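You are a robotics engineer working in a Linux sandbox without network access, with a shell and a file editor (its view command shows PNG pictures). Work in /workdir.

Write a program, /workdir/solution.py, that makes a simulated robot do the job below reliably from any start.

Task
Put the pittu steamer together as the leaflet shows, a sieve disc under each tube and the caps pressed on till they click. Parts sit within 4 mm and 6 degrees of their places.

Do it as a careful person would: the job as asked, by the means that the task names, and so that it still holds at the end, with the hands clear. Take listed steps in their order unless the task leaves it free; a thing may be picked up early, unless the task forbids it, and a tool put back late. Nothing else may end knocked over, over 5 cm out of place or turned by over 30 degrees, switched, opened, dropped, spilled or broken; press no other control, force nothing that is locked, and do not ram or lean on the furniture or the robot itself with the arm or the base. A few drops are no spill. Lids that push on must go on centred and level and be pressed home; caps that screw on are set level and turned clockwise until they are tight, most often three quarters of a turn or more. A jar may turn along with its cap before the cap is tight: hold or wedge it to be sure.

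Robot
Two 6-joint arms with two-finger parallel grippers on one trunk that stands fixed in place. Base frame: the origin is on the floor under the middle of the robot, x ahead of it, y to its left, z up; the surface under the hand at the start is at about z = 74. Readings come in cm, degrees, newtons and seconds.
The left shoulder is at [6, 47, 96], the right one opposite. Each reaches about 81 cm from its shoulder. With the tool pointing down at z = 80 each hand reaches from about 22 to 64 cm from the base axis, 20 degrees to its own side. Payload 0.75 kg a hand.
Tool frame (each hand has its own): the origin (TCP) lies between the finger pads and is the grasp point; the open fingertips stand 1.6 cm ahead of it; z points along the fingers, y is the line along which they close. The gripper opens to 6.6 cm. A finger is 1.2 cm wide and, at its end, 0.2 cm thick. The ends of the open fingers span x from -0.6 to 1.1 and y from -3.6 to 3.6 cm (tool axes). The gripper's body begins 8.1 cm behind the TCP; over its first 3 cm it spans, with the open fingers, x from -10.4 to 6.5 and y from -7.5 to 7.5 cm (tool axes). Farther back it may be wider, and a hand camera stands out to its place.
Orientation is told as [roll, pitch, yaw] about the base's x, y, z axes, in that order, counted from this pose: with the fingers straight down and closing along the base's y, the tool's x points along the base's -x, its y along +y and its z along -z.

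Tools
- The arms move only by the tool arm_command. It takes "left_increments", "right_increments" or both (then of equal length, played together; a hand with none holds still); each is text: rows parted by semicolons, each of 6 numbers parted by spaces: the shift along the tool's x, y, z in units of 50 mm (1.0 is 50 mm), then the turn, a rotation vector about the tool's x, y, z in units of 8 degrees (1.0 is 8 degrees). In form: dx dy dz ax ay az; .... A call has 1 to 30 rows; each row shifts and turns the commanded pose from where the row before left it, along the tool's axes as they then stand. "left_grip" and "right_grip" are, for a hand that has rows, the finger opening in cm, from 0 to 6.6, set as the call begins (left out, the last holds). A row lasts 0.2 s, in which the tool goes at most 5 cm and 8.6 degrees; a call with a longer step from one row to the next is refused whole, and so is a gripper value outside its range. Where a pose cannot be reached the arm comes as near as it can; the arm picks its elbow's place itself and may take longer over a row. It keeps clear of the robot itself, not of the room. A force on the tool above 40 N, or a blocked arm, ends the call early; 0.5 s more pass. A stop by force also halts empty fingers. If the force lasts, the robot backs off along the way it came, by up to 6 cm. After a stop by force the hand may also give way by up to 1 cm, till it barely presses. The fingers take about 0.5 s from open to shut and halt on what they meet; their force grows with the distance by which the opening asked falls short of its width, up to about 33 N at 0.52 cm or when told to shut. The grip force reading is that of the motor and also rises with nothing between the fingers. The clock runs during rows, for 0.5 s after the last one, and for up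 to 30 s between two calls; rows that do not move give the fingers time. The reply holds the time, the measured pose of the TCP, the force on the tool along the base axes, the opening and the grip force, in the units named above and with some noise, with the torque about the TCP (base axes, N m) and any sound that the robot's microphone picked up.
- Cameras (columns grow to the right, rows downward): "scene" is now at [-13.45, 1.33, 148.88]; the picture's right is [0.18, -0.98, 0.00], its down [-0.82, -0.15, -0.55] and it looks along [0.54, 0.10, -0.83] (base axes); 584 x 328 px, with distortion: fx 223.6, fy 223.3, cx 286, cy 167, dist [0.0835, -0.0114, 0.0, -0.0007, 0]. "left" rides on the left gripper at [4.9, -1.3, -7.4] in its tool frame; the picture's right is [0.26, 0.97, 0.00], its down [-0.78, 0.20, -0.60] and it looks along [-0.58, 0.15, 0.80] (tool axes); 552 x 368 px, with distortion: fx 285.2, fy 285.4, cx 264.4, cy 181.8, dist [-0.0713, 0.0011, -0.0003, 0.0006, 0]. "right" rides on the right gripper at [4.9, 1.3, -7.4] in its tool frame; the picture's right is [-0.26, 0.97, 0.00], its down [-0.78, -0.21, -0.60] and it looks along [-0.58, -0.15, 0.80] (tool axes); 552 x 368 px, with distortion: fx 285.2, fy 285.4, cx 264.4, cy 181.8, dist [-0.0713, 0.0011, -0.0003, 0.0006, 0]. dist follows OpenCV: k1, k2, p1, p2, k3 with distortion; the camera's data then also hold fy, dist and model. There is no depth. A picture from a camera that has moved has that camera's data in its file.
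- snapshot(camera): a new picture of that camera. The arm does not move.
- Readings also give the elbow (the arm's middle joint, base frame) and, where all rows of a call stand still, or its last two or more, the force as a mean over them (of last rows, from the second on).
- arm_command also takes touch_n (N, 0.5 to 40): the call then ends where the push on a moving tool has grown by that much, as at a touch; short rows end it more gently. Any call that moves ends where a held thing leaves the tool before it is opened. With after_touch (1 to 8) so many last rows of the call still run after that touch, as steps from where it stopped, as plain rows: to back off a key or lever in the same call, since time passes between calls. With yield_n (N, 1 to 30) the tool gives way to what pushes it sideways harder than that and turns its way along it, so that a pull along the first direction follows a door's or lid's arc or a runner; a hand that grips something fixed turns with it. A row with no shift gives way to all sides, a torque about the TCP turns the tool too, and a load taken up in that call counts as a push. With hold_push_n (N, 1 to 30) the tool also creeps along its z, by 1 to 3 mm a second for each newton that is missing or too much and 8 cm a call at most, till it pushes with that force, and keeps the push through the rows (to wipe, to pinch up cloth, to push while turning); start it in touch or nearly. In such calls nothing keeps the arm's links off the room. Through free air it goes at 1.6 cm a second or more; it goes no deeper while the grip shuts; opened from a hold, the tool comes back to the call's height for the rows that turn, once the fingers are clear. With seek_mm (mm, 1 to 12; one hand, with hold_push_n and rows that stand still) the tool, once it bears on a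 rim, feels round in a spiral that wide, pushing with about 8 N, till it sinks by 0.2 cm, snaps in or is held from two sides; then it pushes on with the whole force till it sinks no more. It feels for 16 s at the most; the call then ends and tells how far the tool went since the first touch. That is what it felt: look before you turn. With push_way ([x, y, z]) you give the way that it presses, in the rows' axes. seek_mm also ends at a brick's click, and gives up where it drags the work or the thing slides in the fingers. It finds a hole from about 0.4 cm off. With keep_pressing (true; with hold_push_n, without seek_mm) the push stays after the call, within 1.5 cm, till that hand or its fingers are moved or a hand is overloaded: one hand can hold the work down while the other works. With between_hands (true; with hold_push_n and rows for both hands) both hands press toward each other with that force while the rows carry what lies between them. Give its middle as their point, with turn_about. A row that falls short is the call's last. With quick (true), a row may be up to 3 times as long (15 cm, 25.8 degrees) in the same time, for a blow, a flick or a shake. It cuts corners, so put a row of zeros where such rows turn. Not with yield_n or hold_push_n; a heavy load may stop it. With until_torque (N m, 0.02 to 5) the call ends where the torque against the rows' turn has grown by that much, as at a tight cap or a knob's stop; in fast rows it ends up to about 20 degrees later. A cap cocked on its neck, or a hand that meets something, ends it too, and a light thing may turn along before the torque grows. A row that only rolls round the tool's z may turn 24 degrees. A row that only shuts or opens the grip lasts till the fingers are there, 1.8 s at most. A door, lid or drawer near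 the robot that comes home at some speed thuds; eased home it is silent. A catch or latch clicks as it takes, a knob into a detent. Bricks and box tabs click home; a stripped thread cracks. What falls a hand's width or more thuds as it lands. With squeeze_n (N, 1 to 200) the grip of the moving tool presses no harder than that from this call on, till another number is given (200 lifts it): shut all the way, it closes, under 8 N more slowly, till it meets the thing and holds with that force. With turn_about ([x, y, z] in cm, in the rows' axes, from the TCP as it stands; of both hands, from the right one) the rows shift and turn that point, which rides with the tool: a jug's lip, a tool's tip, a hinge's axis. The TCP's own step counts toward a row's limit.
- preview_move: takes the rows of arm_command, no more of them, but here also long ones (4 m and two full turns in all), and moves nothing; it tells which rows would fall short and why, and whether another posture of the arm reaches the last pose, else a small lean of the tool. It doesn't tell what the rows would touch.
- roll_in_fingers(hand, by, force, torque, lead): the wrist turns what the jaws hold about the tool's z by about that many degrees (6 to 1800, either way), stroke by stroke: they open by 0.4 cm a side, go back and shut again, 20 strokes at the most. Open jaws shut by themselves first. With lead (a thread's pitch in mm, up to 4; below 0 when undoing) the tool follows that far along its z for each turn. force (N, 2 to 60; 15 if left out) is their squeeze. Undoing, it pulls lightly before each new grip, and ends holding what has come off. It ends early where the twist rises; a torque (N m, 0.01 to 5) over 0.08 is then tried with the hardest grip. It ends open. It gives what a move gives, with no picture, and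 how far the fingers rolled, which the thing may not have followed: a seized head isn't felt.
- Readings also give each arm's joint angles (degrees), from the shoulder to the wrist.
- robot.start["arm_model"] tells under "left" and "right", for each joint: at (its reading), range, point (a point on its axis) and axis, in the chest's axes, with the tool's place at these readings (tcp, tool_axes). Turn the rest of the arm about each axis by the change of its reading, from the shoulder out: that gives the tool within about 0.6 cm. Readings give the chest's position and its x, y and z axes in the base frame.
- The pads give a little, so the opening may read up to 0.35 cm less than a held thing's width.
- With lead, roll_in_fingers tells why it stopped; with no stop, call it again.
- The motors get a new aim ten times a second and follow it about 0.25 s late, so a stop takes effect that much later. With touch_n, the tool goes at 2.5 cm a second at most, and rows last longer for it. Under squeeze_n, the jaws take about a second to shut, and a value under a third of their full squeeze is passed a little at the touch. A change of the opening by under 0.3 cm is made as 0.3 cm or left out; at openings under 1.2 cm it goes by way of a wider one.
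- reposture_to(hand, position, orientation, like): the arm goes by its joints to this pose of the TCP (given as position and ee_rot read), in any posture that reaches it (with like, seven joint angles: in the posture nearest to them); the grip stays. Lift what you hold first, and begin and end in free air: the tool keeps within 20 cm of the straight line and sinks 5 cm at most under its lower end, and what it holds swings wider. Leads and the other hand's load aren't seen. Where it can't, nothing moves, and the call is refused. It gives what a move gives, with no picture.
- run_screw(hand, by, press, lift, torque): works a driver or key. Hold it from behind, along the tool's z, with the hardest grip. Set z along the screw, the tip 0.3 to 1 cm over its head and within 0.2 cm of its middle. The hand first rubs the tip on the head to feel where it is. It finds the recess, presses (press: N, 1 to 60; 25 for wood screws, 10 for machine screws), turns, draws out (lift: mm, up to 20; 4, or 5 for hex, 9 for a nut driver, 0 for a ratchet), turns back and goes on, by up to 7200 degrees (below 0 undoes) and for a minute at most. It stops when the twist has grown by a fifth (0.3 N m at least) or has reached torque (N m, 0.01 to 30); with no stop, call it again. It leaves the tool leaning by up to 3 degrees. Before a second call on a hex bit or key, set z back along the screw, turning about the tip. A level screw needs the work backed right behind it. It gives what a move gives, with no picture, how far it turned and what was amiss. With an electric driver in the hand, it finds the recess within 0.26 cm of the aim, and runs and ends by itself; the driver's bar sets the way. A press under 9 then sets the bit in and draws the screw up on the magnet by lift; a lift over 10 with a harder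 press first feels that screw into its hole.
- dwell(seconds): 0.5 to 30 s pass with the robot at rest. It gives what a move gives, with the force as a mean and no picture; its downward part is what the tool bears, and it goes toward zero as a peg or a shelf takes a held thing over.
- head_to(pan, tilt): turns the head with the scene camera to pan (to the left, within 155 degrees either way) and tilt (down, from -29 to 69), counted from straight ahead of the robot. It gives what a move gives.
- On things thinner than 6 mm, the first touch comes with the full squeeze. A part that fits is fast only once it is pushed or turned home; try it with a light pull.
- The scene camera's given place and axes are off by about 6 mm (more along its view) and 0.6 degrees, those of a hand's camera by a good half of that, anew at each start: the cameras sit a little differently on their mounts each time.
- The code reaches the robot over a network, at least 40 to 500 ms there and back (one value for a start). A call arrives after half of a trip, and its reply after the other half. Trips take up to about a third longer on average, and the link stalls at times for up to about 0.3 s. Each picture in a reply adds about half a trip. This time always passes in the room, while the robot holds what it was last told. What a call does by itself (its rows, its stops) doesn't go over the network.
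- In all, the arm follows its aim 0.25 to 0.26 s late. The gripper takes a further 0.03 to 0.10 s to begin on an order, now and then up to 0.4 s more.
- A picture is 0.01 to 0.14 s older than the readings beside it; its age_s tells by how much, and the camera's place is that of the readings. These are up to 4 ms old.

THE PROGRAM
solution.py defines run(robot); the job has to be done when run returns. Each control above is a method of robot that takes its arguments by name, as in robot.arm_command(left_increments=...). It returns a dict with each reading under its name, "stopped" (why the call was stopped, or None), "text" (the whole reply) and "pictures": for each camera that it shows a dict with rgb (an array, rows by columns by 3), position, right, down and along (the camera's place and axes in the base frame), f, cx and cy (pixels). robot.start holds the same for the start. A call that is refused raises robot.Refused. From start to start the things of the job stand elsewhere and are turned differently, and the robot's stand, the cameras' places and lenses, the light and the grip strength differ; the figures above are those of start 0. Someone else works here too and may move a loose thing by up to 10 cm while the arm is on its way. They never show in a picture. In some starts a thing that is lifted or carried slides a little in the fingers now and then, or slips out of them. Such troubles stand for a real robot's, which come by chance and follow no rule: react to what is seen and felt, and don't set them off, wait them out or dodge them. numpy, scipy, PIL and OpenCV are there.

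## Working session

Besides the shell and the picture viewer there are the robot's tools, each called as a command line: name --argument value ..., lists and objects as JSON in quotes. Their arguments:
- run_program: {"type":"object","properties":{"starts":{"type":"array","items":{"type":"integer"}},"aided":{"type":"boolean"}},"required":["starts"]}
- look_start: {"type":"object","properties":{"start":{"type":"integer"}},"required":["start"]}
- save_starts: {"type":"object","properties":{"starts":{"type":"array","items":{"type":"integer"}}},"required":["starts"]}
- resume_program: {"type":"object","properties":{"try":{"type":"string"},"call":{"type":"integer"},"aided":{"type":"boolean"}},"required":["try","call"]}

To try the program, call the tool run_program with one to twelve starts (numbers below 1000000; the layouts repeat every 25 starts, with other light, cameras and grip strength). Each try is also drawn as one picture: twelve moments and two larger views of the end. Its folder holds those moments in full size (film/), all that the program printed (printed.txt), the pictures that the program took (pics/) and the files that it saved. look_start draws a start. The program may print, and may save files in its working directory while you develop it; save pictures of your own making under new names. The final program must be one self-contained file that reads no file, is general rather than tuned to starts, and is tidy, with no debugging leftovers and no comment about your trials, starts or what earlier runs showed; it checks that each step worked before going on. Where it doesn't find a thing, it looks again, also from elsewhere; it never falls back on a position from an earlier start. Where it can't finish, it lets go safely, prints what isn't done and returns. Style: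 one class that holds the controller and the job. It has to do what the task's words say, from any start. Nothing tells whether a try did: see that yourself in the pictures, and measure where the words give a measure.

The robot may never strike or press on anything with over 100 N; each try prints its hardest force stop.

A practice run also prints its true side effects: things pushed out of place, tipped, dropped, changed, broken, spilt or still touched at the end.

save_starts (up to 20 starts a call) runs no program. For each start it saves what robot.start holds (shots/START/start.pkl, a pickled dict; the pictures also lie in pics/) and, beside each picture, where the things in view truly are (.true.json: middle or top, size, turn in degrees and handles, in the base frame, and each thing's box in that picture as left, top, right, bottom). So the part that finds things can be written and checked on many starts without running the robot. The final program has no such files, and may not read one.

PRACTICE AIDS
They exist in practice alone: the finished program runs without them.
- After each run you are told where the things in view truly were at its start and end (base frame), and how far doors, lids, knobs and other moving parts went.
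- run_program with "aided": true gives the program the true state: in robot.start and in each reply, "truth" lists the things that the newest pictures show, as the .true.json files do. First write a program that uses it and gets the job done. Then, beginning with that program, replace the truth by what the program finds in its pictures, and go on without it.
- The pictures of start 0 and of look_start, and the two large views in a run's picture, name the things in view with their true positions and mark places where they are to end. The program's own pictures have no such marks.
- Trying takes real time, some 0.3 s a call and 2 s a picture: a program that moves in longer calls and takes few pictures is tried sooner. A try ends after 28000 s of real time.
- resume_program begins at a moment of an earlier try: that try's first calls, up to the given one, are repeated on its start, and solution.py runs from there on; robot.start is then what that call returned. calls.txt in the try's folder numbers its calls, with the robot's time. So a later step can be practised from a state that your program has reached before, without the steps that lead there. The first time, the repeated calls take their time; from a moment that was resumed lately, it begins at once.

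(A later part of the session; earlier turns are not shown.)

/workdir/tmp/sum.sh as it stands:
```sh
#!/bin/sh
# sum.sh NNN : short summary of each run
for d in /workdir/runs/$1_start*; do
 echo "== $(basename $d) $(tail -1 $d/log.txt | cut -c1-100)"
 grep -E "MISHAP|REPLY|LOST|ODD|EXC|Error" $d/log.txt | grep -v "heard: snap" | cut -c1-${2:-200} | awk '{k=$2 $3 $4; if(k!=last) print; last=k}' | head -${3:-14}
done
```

run_program --starts '[9,14,15,16,17,18,19,20,21,22,23,24]' --aided true

```text
start 9: the program ran to its end; ended at 1004 s after 523 calls; force stops 0; side effects: none; picture: runs/017_start9/film.png
truly, at the start (base frame, cm): steamer pot middle [44.0, 4.5, 78.4], turned 90.0 degrees; steamer lid middle [53.1, 26.6, 77.0], turned 110.0 degrees; valve weight middle [57.4, 7.0, 75.2], turned 4.0 degrees; sieve disc middle [29.1, 1.6, 75.2], turned 174.0 degrees; pittu tube middle [60.4, -18.8, 80.2], turned -173.0 degrees; sieve disc middle [53.4, -11.1, 75.2], turned -21.0 degrees; pittu tube middle [40.4, -11.4, 80.2], turned -134.0 degrees; sieve disc middle [32.8, -30.1, 75.2], turned 49.0 degrees; pittu tube middle [65.4, 3.7, 80.2], turned -3.0 degrees; tube cap middle [32.2, -18.6, 75.7], turned -1.0 degrees; tube cap middle [50.4, -28.2, 75.7], turned 71.0 degrees; tube cap middle [41.5, -28.9, 75.7], turned -22.0 degrees; brass cockerel middle [36.0, -37.9, 77.4], turned -90.0 degrees; ribbed stem middle [34.0, -45.0, 76.1], turned 90.0 degrees; bulbous stem middle [34.0, -52.0, 76.8], turned 90.0 degrees; five-armed crown middle [49.1, -46.5, 75.1], turned -90.0 degrees
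truly, at the end (base frame, cm): steamer pot middle [39.0, 12.8, 78.4], turned 90.0 degrees; steamer lid middle [39.0, 12.7, 85.0], turned 54.0 degrees; valve weight middle [39.0, 12.6, 88.0], turned 11.0 degrees; pittu tube middle [43.6, 14.7, 89.6], turned -118.0 degrees; pittu tube middle [38.4, 7.6, 89.6], turned -106.0 degrees; pittu tube middle [34.8, 15.6, 89.6], turned -13.0 degrees; tube cap middle [38.4, 7.6, 96.4], turned 28.0 degrees; tube cap middle [34.8, 15.6, 96.4], turned 127.0 degrees; tube cap middle [43.6, 14.7, 96.4], turned 36.0 degrees; bulbous stem middle [34.0, -52.0, 76.8], turned 90.0 degrees; ribbed stem middle [34.0, -45.0, 76.1], turned 90.0 degrees; brass cockerel middle [36.0, -37.9, 77.4], turned -90.0 degrees; five-armed crown middle [49.1, -46.5, 75.1], turned -90.0 degrees; lamp foot middle [44.0, -66.0, 83.1], turned 90.0 degrees
done
cpu 86

start 14: the program ran to its end; ended at 789 s after 442 calls; force stops 0; side effects: none; picture: runs/017_start14/film.png
truly, at the start (base frame, cm): steamer pot middle [38.0, 25.2, 78.4], turned 98.0 degrees; steamer lid middle [50.3, 47.4, 77.0], turned -87.0 degrees; valve weight middle [30.4, 51.1, 75.2], turned 71.0 degrees; sieve disc middle [32.6, 10.1, 75.2], turned 101.0 degrees; pittu tube middle [58.8, 11.4, 80.2], turned 6.0 degrees; sieve disc middle [27.3, -2.2, 75.2], turned -155.0 degrees; pittu tube middle [60.1, 2.9, 80.2], turned -175.0 degrees; sieve disc middle [35.7, 1.6, 75.2], turned 113.0 degrees; pittu tube middle [66.5, -12.1, 80.2], turned 132.0 degrees; tube cap middle [54.1, 20.4, 75.7], turned 90.0 degrees; tube cap middle [51.0, 2.1, 75.7], turned -51.0 degrees; tube cap middle [55.7, -9.8, 75.7], turned 90.0 degrees; oil cup middle [44.4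, -60.0, 75.1], turned 90.0 degrees; oil cup middle [34.0, -60.0, 75.1], turned 90.0 degrees; oil cup middle [39.2, -67.6, 75.1], turned 90.0 degrees; oil cup middle [49.6, -67.6, 75.1], turned 90.0 degrees
truly, at the end (base frame, cm): steamer pot middle [38.0, 25.2, 78.4], turned 98.0 degrees; steamer lid middle [37.9, 25.2, 85.0], turned -77.0 degrees; valve weight middle [37.9, 25.2, 88.0], turned 27.0 degrees; pittu tube middle [42.9, 26.4, 89.6], turned 8.0 degrees; pittu tube middle [36.5, 20.3, 89.6], turned -176.0 degrees; pittu tube middle [34.3, 29.0, 89.6], turned 179.0 degrees; tube cap middle [42.9, 26.4, 96.4], turned 91.0 degrees; tube cap middle [36.5, 20.3, 96.4], turned -47.0 degrees; tube cap middle [34.3, 29.0, 96.4], turned 125.0 degrees; lamp foot middle [44.0, -46.0, 83.1], turned 90.0 degrees; oil cup middle [34.0, -60.0, 75.1], turned 90.0 degrees; bulbous stem middle [34.0, -32.0, 76.8], turned 90.0 degrees; oil cup middle [44.4, -60.0, 75.1], turned 90.0 degrees; oil cup middle [39.2, -67.6, 75.1], turned 90.0 degrees; ribbed stem middle [34.0, -25.0, 76.1], turned 90.0 degrees; oil cup middle [54.8, -60.0, 75.1], turned 90.0 degrees
done
cpu 67

start 15: the program ran to its end; ended at 818 s after 460 calls; force stops 0; side effects: none; picture: runs/017_start15/film.png
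truly, at the start (base frame, cm): steamer pot middle [44.0, 9.5, 78.4], turned 90.0 degrees; steamer lid middle [51.4, 31.7, 77.0], turned 5.0 degrees; valve weight middle [26.2, 19.8, 75.2], turned -45.0 degrees; sieve disc middle [62.9, 5.7, 75.2], turned 92.0 degrees; pittu tube middle [58.4, 14.6, 80.2], turned -170.0 degrees; sieve disc middle [52.8, -25.0, 75.2], turned -59.0 degrees; pittu tube middle [52.0, -11.6, 80.2], turned 95.0 degrees; sieve disc middle [44.8, -8.4, 75.2], turned -93.0 degrees; pittu tube middle [60.4, -7.3, 80.2], turned -69.0 degrees; tube cap middle [28.0, 7.9, 75.7], turned 94.0 degrees; tube cap middle [33.9, -16.6, 75.7], turned -70.0 degrees; tube cap middle [42.7, -26.0, 75.7], turned 102.0 degrees; brass cockerel middle [36.0, -32.9, 77.4], turned -90.0 degrees; ribbed stem middle [34.0, -40.0, 76.1], turned 90.0 degrees; leaflet middle [79.2, 19.7, 87.3], turned -92.0 degrees
truly, at the end (base frame, cm): steamer pot middle [40.7, 12.3, 78.4], turned 90.0 degrees; steamer lid middle [40.6, 12.3, 85.0], turned -65.0 degrees; valve weight middle [40.6, 12.3, 88.0], turned -21.0 degrees; pittu tube middle [40.1, 7.2, 89.6], turned 173.0 degrees; pittu tube middle [45.2, 14.5, 89.6], turned 144.0 degrees; pittu tube middle [36.5, 15.2, 89.6], turned -30.0 degrees; tube cap middle [27.8, 9.5, 75.7], turned 95.0 degrees; tube cap middle [40.1, 7.2, 96.4], turned -41.0 degrees; tube cap middle [45.2, 14.5, 96.4], turned 160.0 degrees; bulbous stem middle [34.0, -47.0, 76.8], turned 90.0 degrees; ribbed stem middle [34.0, -40.0, 76.1], turned 90.0 degrees; brass cockerel middle [36.0, -32.9, 77.4], turned -90.0 degrees; lamp foot middle [44.0, -61.0, 83.1], turned 90.0 degrees; five-armed crown middle [49.1, -41.5, 75.1], turned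 -90.0 degrees; oil cup middle [34.0, -75.0, 75.1], turned 90.0 degrees; oil cup middle [44.4, -75.0, 75.1], turned 90.0 degrees
ch'}")
RuntimeError: the left arm was stopped: stopped in row 1 (left hand): the held thing left the tool; the commanded pose is now the measured one

cpu 92

start 16: the program ran to its end; ended at 960 s after 457 calls; force stops 0; side effects: none; picture: runs/017_start16/film.png
truly, at the start (base frame, cm): steamer pot middle [41.9, 10.7, 78.4], turned 80.0 degrees; steamer lid middle [50.6, 34.4, 77.0], turned -18.0 degrees; valve weight middle [29.7, 30.7, 75.2], turned -113.0 degrees; sieve disc middle [26.0, -14.2, 75.2], turned 171.0 degrees; pittu tube middle [59.8, 4.8, 80.2], turned 71.0 degrees; sieve disc middle [36.5, -7.9, 75.2], turned 50.0 degrees; pittu tube middle [48.7, -6.5, 80.2], turned 6.0 degrees; sieve disc middle [42.7, -20.9, 75.2], turned 168.0 degrees; pittu tube middle [64.2, -19.3, 80.2], turned 21.0 degrees; tube cap middle [59.1, 17.5, 75.7], turned -83.0 degrees; tube cap middle [51.5, -19.6, 75.7], turned -5.0 degrees; tube cap middle [58.4, -5.2, 75.7], turned -129.0 degrees; oil cup middle [34.0, -75.0, 75.1], turned 90.0 degrees; lamp foot middle [44.0, -61.0, 83.1], turned 90.0 degrees; oil cup middle [44.4, -75.0, 75.1], turned 90.0 degrees; oil cup middle [39.2, -82.6, 75.1], turned 90.0 degrees
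truly, at the end (base frame, cm): steamer pot middle [41.9, 10.7, 78.4], turned 80.0 degrees; steamer lid middle [41.8, 10.7, 85.0], turned -63.0 degrees; valve weight middle [41.8, 10.7, 88.0], turned -127.0 degrees; pittu tube middle [37.5, 13.5, 89.6], turned 100.0 degrees; pittu tube middle [41.5, 5.7, 89.6], turned 35.0 degrees; pittu tube middle [46.3, 13.0, 89.6], turned 78.0 degrees; tube cap middle [41.5, 5.7, 96.4], turned -118.0 degrees; tube cap middle [46.3, 13.0, 96.4], turned 49.0 degrees; tube cap middle [37.5, 13.5, 96.4], turned -80.0 degrees; bulbous stem middle [34.0, -47.0, 76.8], turned 90.0 degrees; ribbed stem middle [34.0, -40.0, 76.1], turned 90.0 degrees; brass cockerel middle [36.0, -32.9, 77.4], turned -90.0 degrees; lamp foot middle [44.0, -61.0, 83.1], turned 90.0 degrees; five-armed crown middle [49.1, -41.5, 75.1], turned -90.0 degrees; oil cup middle [34.0, -75.0, 75.1], turned 90.0 degrees; oil cup middle [44.4, -75.0, 75.1], turned 90.0 degrees
done
cpu 91

start 17: the program ran to its end; ended at 756 s after 413 calls; force stops 0; side effects: none; picture: runs/017_start17/film.png
truly, at the start (base frame, cm): steamer pot middle [47.3, 20.7, 78.4], turned 84.0 degrees; steamer lid middle [47.0, 44.2, 77.0], turned 76.0 degrees; valve weight middle [31.3, 33.1, 75.2], turned 31.0 degrees; sieve disc middle [30.5, -0.8, 75.2], turned 109.0 degrees; pittu tube middle [51.9, -7.5, 80.2], turned -5.0 degrees; sieve disc middle [30.8, 13.8, 75.2], turned 140.0 degrees; pittu tube middle [62.7, -15.0, 80.2], turned 17.0 degrees; sieve disc middle [26.7, -14.5, 75.2], turned -60.0 degrees; pittu tube middle [39.5, 4.2, 80.2], turned -177.0 degrees; tube cap middle [43.5, -16.9, 75.7], turned -82.0 degrees; tube cap middle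 [62.0, 1.1, 75.7], turned 134.0 degrees; tube cap middle [49.5, 5.5, 75.7], turned -169.0 degrees; brass cockerel middle [36.0, -22.9, 77.4], turned -90.0 degrees; ribbed stem middle [34.0, -30.0, 76.1], turned 90.0 degrees; bulbous stem middle [34.0, -37.0, 76.8], turned 90.0 degrees; five-armed crown middle [49.1, -31.5, 75.1], turned -90.0 degrees
truly, at the end (base frame, cm): steamer pot middle [47.3, 20.7, 78.4], turned 84.0 degrees; steamer lid middle [47.3, 20.6, 85.0], turned 48.0 degrees; valve weight middle [47.3, 20.6, 88.0], turned 12.0 degrees; pittu tube middle [46.2, 15.6, 89.6], turned 24.0 degrees; pittu tube middle [43.5, 23.9, 89.6], turned 64.0 degrees; pittu tube middle [52.1, 22.2, 89.6], turned -153.0 degrees; tube cap middle [46.2, 15.6, 96.4], turned -46.0 degrees; tube cap middle [43.5, 23.9, 96.4], turned 167.0 degrees; tube cap middle [52.1, 22.2, 96.4], turned -154.0 degrees; bulbous stem middle [34.0, -37.0, 76.8], turned 90.0 degrees; lamp foot middle [44.0, -51.0, 83.1], turned 90.0 degrees; ribbed stem middle [34.0, -30.0, 76.1], turned 90.0 degrees; oil cup middle [34.0, -65.0, 75.1], turned 90.0 degrees; oil cup middle [44.4, -65.0, 75.1], turned 90.0 degrees; brass cockerel middle [36.0, -22.9, 77.4], turned -90.0 degrees; five-armed crown middle [49.1, -31.5, 75.1], turned -90.0 degrees
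done
cpu 93

start 18: the program ran to its end; ended at 844 s after 450 calls; force stops 0; side effects: none; picture: runs/017_start18/film.png
truly, at the start (base frame, cm): steamer pot middle [43.3, 9.1, 78.4], turned 90.0 degrees; steamer lid middle [49.3, 31.9, 77.0], turned -170.0 degrees; valve weight middle [26.3, 20.2, 75.2], turned -144.0 degrees; sieve disc middle [57.4, 17.3, 75.2], turned 80.0 degrees; pittu tube middle [61.7, 5.3, 80.2], turned 37.0 degrees; sieve disc middle [31.6, -5.5, 75.2], turned 92.0 degrees; pittu tube middle [60.1, -23.4, 80.2], turned 168.0 degrees; sieve disc middle [34.6, -16.3, 75.2], turned 155.0 degrees; pittu tube middle [51.7, -13.4, 80.2], turned -113.0 degrees; tube cap middle [39.7, -6.5, 75.7], turned 116.0 degrees; tube cap middle [61.2, -14.8, 75.7], turned 165.0 degrees; tube cap middle [45.9, -23.9, 75.7], turned 5.0 degrees; brass cockerel middle [36.0, -32.9, 77.4], turned -90.0 degrees; ribbed stem middle [34.0, -40.0, 76.1], turned 90.0 degrees
truly, at the end (base frame, cm): steamer pot middle [43.3, 9.1, 78.4], turned 90.0 degrees; steamer lid middle [43.3, 9.0, 85.0], turned 164.0 degrees; valve weight middle [43.4, 8.9, 88.0], turned -136.0 degrees; pittu tube middle [39.8, 12.7, 89.6], turned 51.0 degrees; pittu tube middle [41.9, 4.1, 89.6], turned -137.0 degrees; pittu tube middle [48.2, 10.2, 89.6], turned -64.0 degrees; tube cap middle [41.9, 4.1, 96.4], turned 148.0 degrees; tube cap middle [39.8, 12.7, 96.4], turned -144.0 degrees; tube cap middle [48.2, 10.2, 96.4], turned 57.0 degrees; bulbous stem middle [34.0, -47.0, 76.8], turned 90.0 degrees; ribbed stem middle [34.0, -40.0, 76.1], turned 90.0 degrees; brass cockerel middle [36.0, -32.9, 77.4], turned -90.0 degrees; lamp foot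 middle [44.0, -61.0, 83.1], turned 90.0 degrees; five-armed crown middle [49.1, -41.5, 75.1], turned -90.0 degrees; oil cup middle [34.0, -75.0, 75.1], turned 90.0 degrees
truly, parts that move: light switch rocker turns from -7 (shut) to 7 (open) degrees: 7 at the start, 7 to 7 on the way, 7 at the end
done
cpu 89

start 19: the program ran to its end; ended at 518 s after 271 calls; force stops 0; side effects: none; picture: runs/017_start19/film.png
truly, at the start (base frame, cm): steamer pot middle [48.7, 14.0, 78.4], turned 93.0 degrees; steamer lid middle [56.9, 36.5, 77.0], turned -15.0 degrees; valve weight middle [42.2, 33.8, 75.2], turned -48.0 degrees; sieve disc middle [31.1, 9.8, 75.2], turned 78.0 degrees; pittu tube middle [66.3, 0.0, 80.2], turned -81.0 degrees; sieve disc middle [31.7, -7.3, 75.2], turned 111.0 degrees; pittu tube middle [67.3, -11.8, 80.2], turned -176.0 degrees; sieve disc middle [42.0, -2.5, 75.2], turned 28.0 degrees; pittu tube middle [52.6, -19.5, 80.2], turned -126.0 degrees; tube cap middle [51.7, -0.6, 75.7], turned 91.0 degrees; tube cap middle [53.6, -10.7, 75.7], turned 83.0 degrees; tube cap middle [31.5, -15.9, 75.7], turned -40.0 degrees; brass cockerel middle [41.0, -27.9, 77.4], turned -90.0 degrees; ribbed stem middle [39.0, -35.0, 76.1], turned 90.0 degrees; bulbous stem middle [39.0, -42.0, 76.8], turned 90.0 degrees; five-armed crown middle [54.1, -36.5, 75.1], turned -90.0 degrees
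truly, at the end (base frame, cm): steamer pot middle [48.5, 14.2, 78.4], turned 91.0 degrees; steamer lid middle [48.4, 14.3, 85.0], turned -58.0 degrees; valve weight middle [48.3, 14.2, 88.0], turned -68.0 degrees; sieve disc middle [52.7, 17.0, 84.4], turned 132.0 degrees; pittu tube middle [66.3, 0.0, 80.2], turned -81.0 degrees; pittu tube middle [52.7, 16.9, 89.6], turned -131.0 degrees; sieve disc middle [43.8, 16.7, 84.4], turned 74.0 degrees; pittu tube middle [48.5, 9.2, 89.6], turned -87.0 degrees; tube cap middle [51.7, -0.6, 75.7], turned 91.0 degrees; tube cap middle [53.6, -10.7, 75.7], turned 83.0 degrees; tube cap middle [31.5, -15.9, 75.7], turned -40.0 degrees; bulbous stem middle [39.0, -42.0, 76.8], turned 90.0 degrees; ribbed stem middle [39.0, -35.0, 76.1], turned 90.0 degrees; leaflet middle [83.7, 12.6, 87.3], turned -94.0 degrees; lamp foot middle [49.0, -56.0, 83.1], turned 90.0 degrees; brass cockerel middle [41.0, -27.9, 77.4], turned -90.0 degrees
^^^^^^^^^^^
  File "solution.py", line 1391, in assemble
    raise RuntimeError(f"no hand can reach a {kind}")
RuntimeError: no hand can reach a tube

cpu 46

start 20: the program ran to its end; ended at 170 s after 90 calls; force stops 0; side effects: none; picture: runs/017_start20/film.png
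truly, at the start (base frame, cm): steamer pot middle [36.0, 27.7, 78.4], turned 102.0 degrees; steamer lid middle [47.3, 50.2, 77.0], turned 178.0 degrees; valve weight middle [35.3, 44.5, 75.2], turned 93.0 degrees; sieve disc middle [27.6, 7.6, 75.2], turned 85.0 degrees; pittu tube middle [55.8, 29.6, 80.2], turned 13.0 degrees; sieve disc middle [41.7, 1.5, 75.2], turned -88.0 degrees; pittu tube middle [38.9, -12.0, 80.2], turned -23.0 degrees; sieve disc middle [28.2, -5.5, 75.2], turned 122.0 degrees; pittu tube middle [48.2, -12.4, 80.2], turned 36.0 degrees; tube cap middle [47.2, 9.0, 75.7], turned -7.0 degrees; tube cap middle [38.3, 9.6, 75.7], turned -8.0 degrees; tube cap middle [52.1, 1.0, 75.7], turned 77.0 degrees; brass cockerel middle [31.0, -17.9, 77.4], turned -90.0 degrees; ribbed stem middle [29.0, -25.0, 76.1], turned 90.0 degrees; five-armed crown middle [44.1, -26.5, 75.1], turned -90.0 degrees; bulbous stem middle [29.0, -32.0, 76.8], turned 90.0 degrees
truly, at the end (base frame, cm): steamer pot middle [36.0, 27.7, 78.4], turned 102.0 degrees; steamer lid middle [36.0, 27.8, 85.0], turned 155.0 degrees; valve weight middle [35.3, 44.5, 75.2], turned 93.0 degrees; sieve disc middle [27.6, 7.6, 75.2], turned 85.0 degrees; pittu tube middle [55.8, 29.6, 80.2], turned 13.0 degrees; sieve disc middle [41.7, 1.5, 75.2], turned -88.0 degrees; pittu tube middle [38.9, -12.0, 80.2], turned -23.0 degrees; sieve disc middle [28.2, -5.5, 75.2], turned 122.0 degrees; pittu tube middle [48.2, -12.4, 80.2], turned 36.0 degrees; tube cap middle [47.2, 9.0, 75.7], turned -7.0 degrees; tube cap middle [38.3, 9.6, 75.7], turned -8.0 degrees; tube cap middle [52.1, 1.0, 75.7], turned 77.0 degrees; lamp foot middle [39.0, -46.0, 83.1], turned 90.0 degrees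; bulbous stem middle [29.0, -32.0, 76.8], turned 90.0 degrees; oil cup middle [29.0, -60.0, 75.1], turned 90.0 degrees; oil cup middle [39.4, -60.0, 75.1], turned 90.0 degrees
^^^^^^^^^^
  File "solution.py", line 1391, in assemble
    raise RuntimeError(f"no hand can reach a {kind}")
RuntimeError: no hand can reach a valve

cpu 24

start 21: the program ran to its end; ended at 501 s after 233 calls; force stops 0; side effects: none; picture: runs/017_start21/film.png
truly, at the start (base frame, cm): steamer pot middle [44.0, 9.5, 78.4], turned 90.0 degrees; steamer lid middle [35.8, 32.8, 77.0], turned 48.0 degrees; valve weight middle [31.5, 5.2, 75.2], turned 93.0 degrees; sieve disc middle [59.1, 1.3, 75.2], turned 119.0 degrees; pittu tube middle [59.2, 15.2, 80.2], turned -168.0 degrees; sieve disc middle [33.7, -15.1, 75.2], turned -151.0 degrees; pittu tube middle [60.8, -9.2, 80.2], turned -83.0 degrees; sieve disc middle [32.9, -26.0, 75.2], turned 18.0 degrees; pittu tube middle [53.1, -10.5, 80.2], turned -6.0 degrees; tube cap middle [28.8, -3.5, 75.7], turned 107.0 degrees; tube cap middle [42.0, -4.9, 75.7], turned 78.0 degrees; tube cap middle [48.2, -27.5, 75.7], turned -95.0 degrees; brass cockerel middle [36.0, -32.9, 77.4], turned -90.0 degrees; ribbed stem middle [34.0, -40.0, 76.1], turned 90.0 degrees; bulbous stem middle [34.0, -47.0, 76.8], turned 90.0 degrees; five-armed crown middle [49.1, -41.5, 75.1], turned -90.0 degrees
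truly, at the end (base frame, cm): steamer pot middle [44.0, 9.5, 78.4], turned 90.0 degrees; steamer lid middle [44.0, 9.4, 85.0], turned 29.0 degrees; valve weight middle [44.0, 9.4, 88.0], turned 42.0 degrees; sieve disc middle [59.2, 1.2, 75.2], turned 119.0 degrees; pittu tube middle [59.8, 20.5, 80.2], turned -163.0 degrees; sieve disc middle [49.2, 9.3, 84.4], turned -113.0 degrees; pittu tube middle [30.0, 5.0, 80.2], turned -52.0 degrees; sieve disc middle [41.4, 5.1, 84.4], turned 101.0 degrees; pittu tube middle [30.1, 18.7, 80.2], turned 27.0 degrees; tube cap middle [28.8, -3.5, 75.7], turned 107.0 degrees; tube cap middle [42.0, -4.9, 75.7], turned 78.0 degrees; tube cap middle [48.2, -27.5, 75.7], turned -95.0 degrees; leaflet middle [80.7, 14.1, 87.3], turned -92.0 degrees; brass cockerel middle [36.0, -32.9, 77.4], turned -90.0 degrees; five-armed crown middle [49.1, -41.5, 75.1], turned -90.0 degrees; ribbed stem middle [34.0, -40.0, 76.1], turned 90.0 degrees
^^^^^^^^^^^
  File "solution.py", line 1391, in assemble
    raise RuntimeError(f"no hand can reach a {kind}")
RuntimeError: no hand can reach a disc

cpu 84

start 22: the program ran to its end; ended at 858 s after 480 calls; force stops 0; side effects: none; picture: runs/017_start22/film.png
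truly, at the start (base frame, cm): steamer pot middle [48.8, 15.4, 78.4], turned 89.0 degrees; steamer lid middle [49.6, 36.2, 77.0], turned -87.0 degrees; valve weight middle [35.7, 23.8, 75.2], turned 51.0 degrees; sieve disc middle [29.8, 3.7, 75.2], turned -86.0 degrees; pittu tube middle [64.7, 16.4, 80.2], turned 127.0 degrees; sieve disc middle [42.2, -1.9, 75.2], turned -85.0 degrees; pittu tube middle [61.0, -5.2, 80.2], turned 129.0 degrees; sieve disc middle [36.0, -20.2, 75.2], turned 179.0 degrees; pittu tube middle [59.2, -22.7, 80.2], turned -31.0 degrees; tube cap middle [40.8, -12.4, 75.7], turned -59.0 degrees; tube cap middle [65.0, 3.4, 75.7], turned 7.0 degrees; tube cap middle [49.9, -19.4, 75.7], turned -18.0 degrees; brass cockerel middle [41.0, -27.9, 77.4], turned -90.0 degrees; ribbed stem middle [39.0, -35.0, 76.1], turned 90.0 degrees; bulbous stem middle [39.0, -42.0, 76.8], turned 90.0 degrees; five-armed crown middle [54.1, -36.5, 75.1], turned -90.0 degrees
truly, at the end (base frame, cm): steamer pot middle [49.7, 22.0, 78.4], turned 87.0 degrees; steamer lid middle [49.7, 22.1, 85.0], turned -80.0 degrees; valve weight middle [49.7, 22.1, 88.0], turned 44.0 degrees; pittu tube middle [54.7, 23.0, 89.6], turned 128.0 degrees; pittu tube middle [46.4, 26.1, 89.6], turned 178.0 degrees; pittu tube middle [47.9, 17.4, 89.6], turned 23.0 degrees; tube cap middle [47.9, 17.4, 96.4], turned -25.0 degrees; tube cap middle [54.7, 23.0, 96.4], turned 47.0 degrees; tube cap middle [46.4, 26.1, 96.4], turned 36.0 degrees; bulbous stem middle [39.0, -42.0, 76.8], turned 90.0 degrees; ribbed stem middle [39.0, -35.0, 76.1], turned 90.0 degrees; brass cockerel middle [41.0, -27.9, 77.4], turned -90.0 degrees; lamp foot middle [49.0, -56.0, 83.1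], turned 90.0 degrees; five-armed crown middle [54.1, -36.5, 75.1], turned -90.0 degrees; oil cup middle [39.0, -70.0, 75.1], turned 90.0 degrees; oil cup middle [49.4, -70.0, 75.1], turned 90.0 degrees
done
cpu 76

start 23: the program ran to its end; ended at 939 s after 507 calls; force stops 0; side effects: none; picture: runs/017_start23/film.png
truly, at the start (base frame, cm): steamer pot middle [49.0, 14.5, 78.4], turned 90.0 degrees; steamer lid middle [57.0, 36.1, 77.0], turned -73.0 degrees; valve weight middle [28.2, 21.6, 75.2], turned -156.0 degrees; sieve disc middle [52.0, -10.9, 75.2], turned -170.0 degrees; pittu tube middle [64.8, 9.1, 80.2], turned -75.0 degrees; sieve disc middle [59.0, 0.8, 75.2], turned 81.0 degrees; pittu tube middle [56.0, -23.4, 80.2], turned 97.0 degrees; sieve disc middle [50.7, -3.8, 75.2], turned -6.0 degrees; pittu tube middle [30.7, -7.8, 80.2], turned 152.0 degrees; tube cap middle [68.5, -16.2, 75.7], turned 0.0 degrees; tube cap middle [41.2, -7.4, 75.7], turned -106.0 degrees; tube cap middle [64.8, -6.5, 75.7], turned -87.0 degrees; brass cockerel middle [41.0, -27.9, 77.4], turned -90.0 degrees; ribbed stem middle [39.0, -35.0, 76.1], turned 90.0 degrees; bulbous stem middle [39.0, -42.0, 76.8], turned 90.0 degrees; five-armed crown middle [54.1, -36.5, 75.1], turned -90.0 degrees
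truly, at the end (base frame, cm): steamer pot middle [49.0, 14.5, 78.4], turned 90.0 degrees; steamer lid middle [48.9, 14.6, 85.0], turned -82.0 degrees; valve weight middle [48.8, 14.6, 88.0], turned -144.0 degrees; pittu tube middle [53.9, 15.3, 89.6], turned -72.0 degrees; pittu tube middle [45.7, 18.6, 89.6], turned 158.0 degrees; pittu tube middle [47.0, 9.8, 89.6], turned 173.0 degrees; tube cap middle [47.0, 9.8, 96.4], turned 23.0 degrees; tube cap middle [53.9, 15.3, 96.4], turned -81.0 degrees; tube cap middle [45.7, 18.6, 96.4], turned -60.0 degrees; bulbous stem middle [39.0, -42.0, 76.8], turned 90.0 degrees; ribbed stem middle [39.0, -35.0, 76.1], turned 90.0 degrees; brass cockerel middle [41.0, -27.9, 77.4], turned -90.0 degrees; lamp foot middle [49.0, -56.0, 83.1], turned 90.0 degrees; oil cup middle [39.0, -70.0, 75.1], turned 90.0 degrees; five-armed crown middle [54.1, -36.5, 75.1], turned -90.0 degrees; oil cup middle [49.4, -70.0, 75.1], turned 90.0 degrees
done
cpu 91

start 24: the program ran to its end; ended at 1214 s after 530 calls; force stops 0; side effects: none; picture: runs/017_start24/film.png
truly, at the start (base frame, cm): steamer pot middle [44.0, 9.5, 78.4], turned 90.0 degrees; steamer lid middle [43.9, 33.8, 77.0], turned -8.0 degrees; valve weight middle [26.9, 8.6, 75.2], turned 103.0 degrees; sieve disc middle [53.1, -16.4, 75.2], turned 34.0 degrees; pittu tube middle [57.8, 11.4, 80.2], turned 83.0 degrees; sieve disc middle [30.9, -11.5, 75.2], turned 115.0 degrees; pittu tube middle [64.6, -10.7, 80.2], turned -40.0 degrees; sieve disc middle [52.8, -27.3, 75.2], turned -65.0 degrees; pittu tube middle [62.5, -23.1, 80.2], turned 127.0 degrees; tube cap middle [52.8, -7.7, 75.7], turned -75.0 degrees; tube cap middle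 [29.8, -22.3, 75.7], turned 96.0 degrees; tube cap middle [43.6, -20.9, 75.7], turned 58.0 degrees; brass cockerel middle [36.0, -32.9, 77.4], turned -90.0 degrees; ribbed stem middle [34.0, -40.0, 76.1], turned 90.0 degrees; five-armed crown middle [49.1, -41.5, 75.1], turned -90.0 degrees; bulbous stem middle [34.0, -47.0, 76.8], turned 90.0 degrees
truly, at the end (base frame, cm): steamer pot middle [44.0, 9.5, 78.4], turned 90.0 degrees; steamer lid middle [44.0, 9.6, 85.0], turned -63.0 degrees; valve weight middle [44.0, 9.5, 88.0], turned 119.0 degrees; pittu tube middle [43.7, 4.5, 89.6], turned 74.0 degrees; pittu tube middle [39.7, 12.3, 89.6], turned 4.0 degrees; pittu tube middle [48.5, 11.9, 89.6], turned -176.0 degrees; tube cap middle [39.7, 12.3, 96.4], turned -37.0 degrees; tube cap middle [43.8, 4.5, 96.4], turned 120.0 degrees; tube cap middle [48.5, 11.9, 96.4], turned 104.0 degrees; bulbous stem middle [34.0, -47.0, 76.8], turned 90.0 degrees; ribbed stem middle [34.0, -40.0, 76.1], turned 90.0 degrees; brass cockerel middle [36.0, -32.9, 77.4], turned -90.0 degrees; lamp foot middle [44.0, -61.0, 83.1], turned 90.0 degrees; five-armed crown middle [49.1, -41.5, 75.1], turned -90.0 degrees; oil cup middle [34.0, -75.0, 75.1], turned 90.0 degrees
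done
cpu 87
```

```bash
cd /workdir; tmp/sum.sh 017 150 9; grep -H slide runs/017*/log.txt | grep -v None
```

```text
== 017_start14 442 DONE
 68   LOST ['valve']
 68 MISHAP the valve is not where it was
 72   LOST ['valve']
== 017_start15 
459 MISHAP the cap has slipped
460   REPLY arm_command stopped in row 1 (left hand): the held thing left the tool; the commanded pose is now the measured one stopped in row 1 (left 
460 EXC Traceback (most recent call last):
    raise RuntimeError(f"the {part.kind} has slipped")
RuntimeError: the cap has slipped
    raise RuntimeError(f"the {hand} arm was stopped: {self.reading['stopped'] or 'out of reach'}")
RuntimeError: the left arm was stopped: stopped in row 1 (left hand): the held thing left the tool; the commanded pose is now the measured one
== 017_start16 457 DONE
 66 MISHAP the valve is not where it was
== 017_start17 413 DONE
== 017_start18 450 DONE
== 017_start19 
271 EXC Traceback (most recent call last):
    raise RuntimeError(f"no hand can reach a {kind}")
RuntimeError: no hand can reach a tube
== 017_start20 
 30   LOST ['disc']
 90 EXC Traceback (most recent call last):
    raise RuntimeError(f"no hand can reach a {kind}")
RuntimeError: no hand can reach a valve
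== 017_start21 
225   REPLY arm_command None right hand out of reach, approached as far as the arm can: row 5 (row 5: the arm would meet the robot's body; short by 0.
225 MISHAP the right arm was stopped: out of reach
226   REPLY arm_command None the right wrist leant on something, up to 20 N 6.55 1.05
233 EXC Traceback (most recent call last):
    raise RuntimeError(f"no hand can reach a {kind}")
RuntimeError: no hand can reach a disc
== 017_start22 480 DONE
== 017_start23 507 DONE
 41   LOST ['lid']
 41 MISHAP the lid is not where it was
 55   REPLY arm_command stopped in row 5 (left hand): the held thing left the tool; the commanded pose is now the measured one stopped in row 5 (left 
 55 MISHAP the left arm was stopped: stopped in row 5 (left hand): the held thing left the tool; the commanded pose is now the measured one
== 017_start24 530 DONE
355 MISHAP the cap is not where it was
== 017_start9 523 DONE
runs/017_start15/log.txt: 56 slide [-3.37  2.83  0.  ]
runs/017_start22/log.txt: 65 slide [1.39 7.88 0.  ]
runs/017_start9/log.txt: 74 slide [-5.    8.66  0.  ]
```

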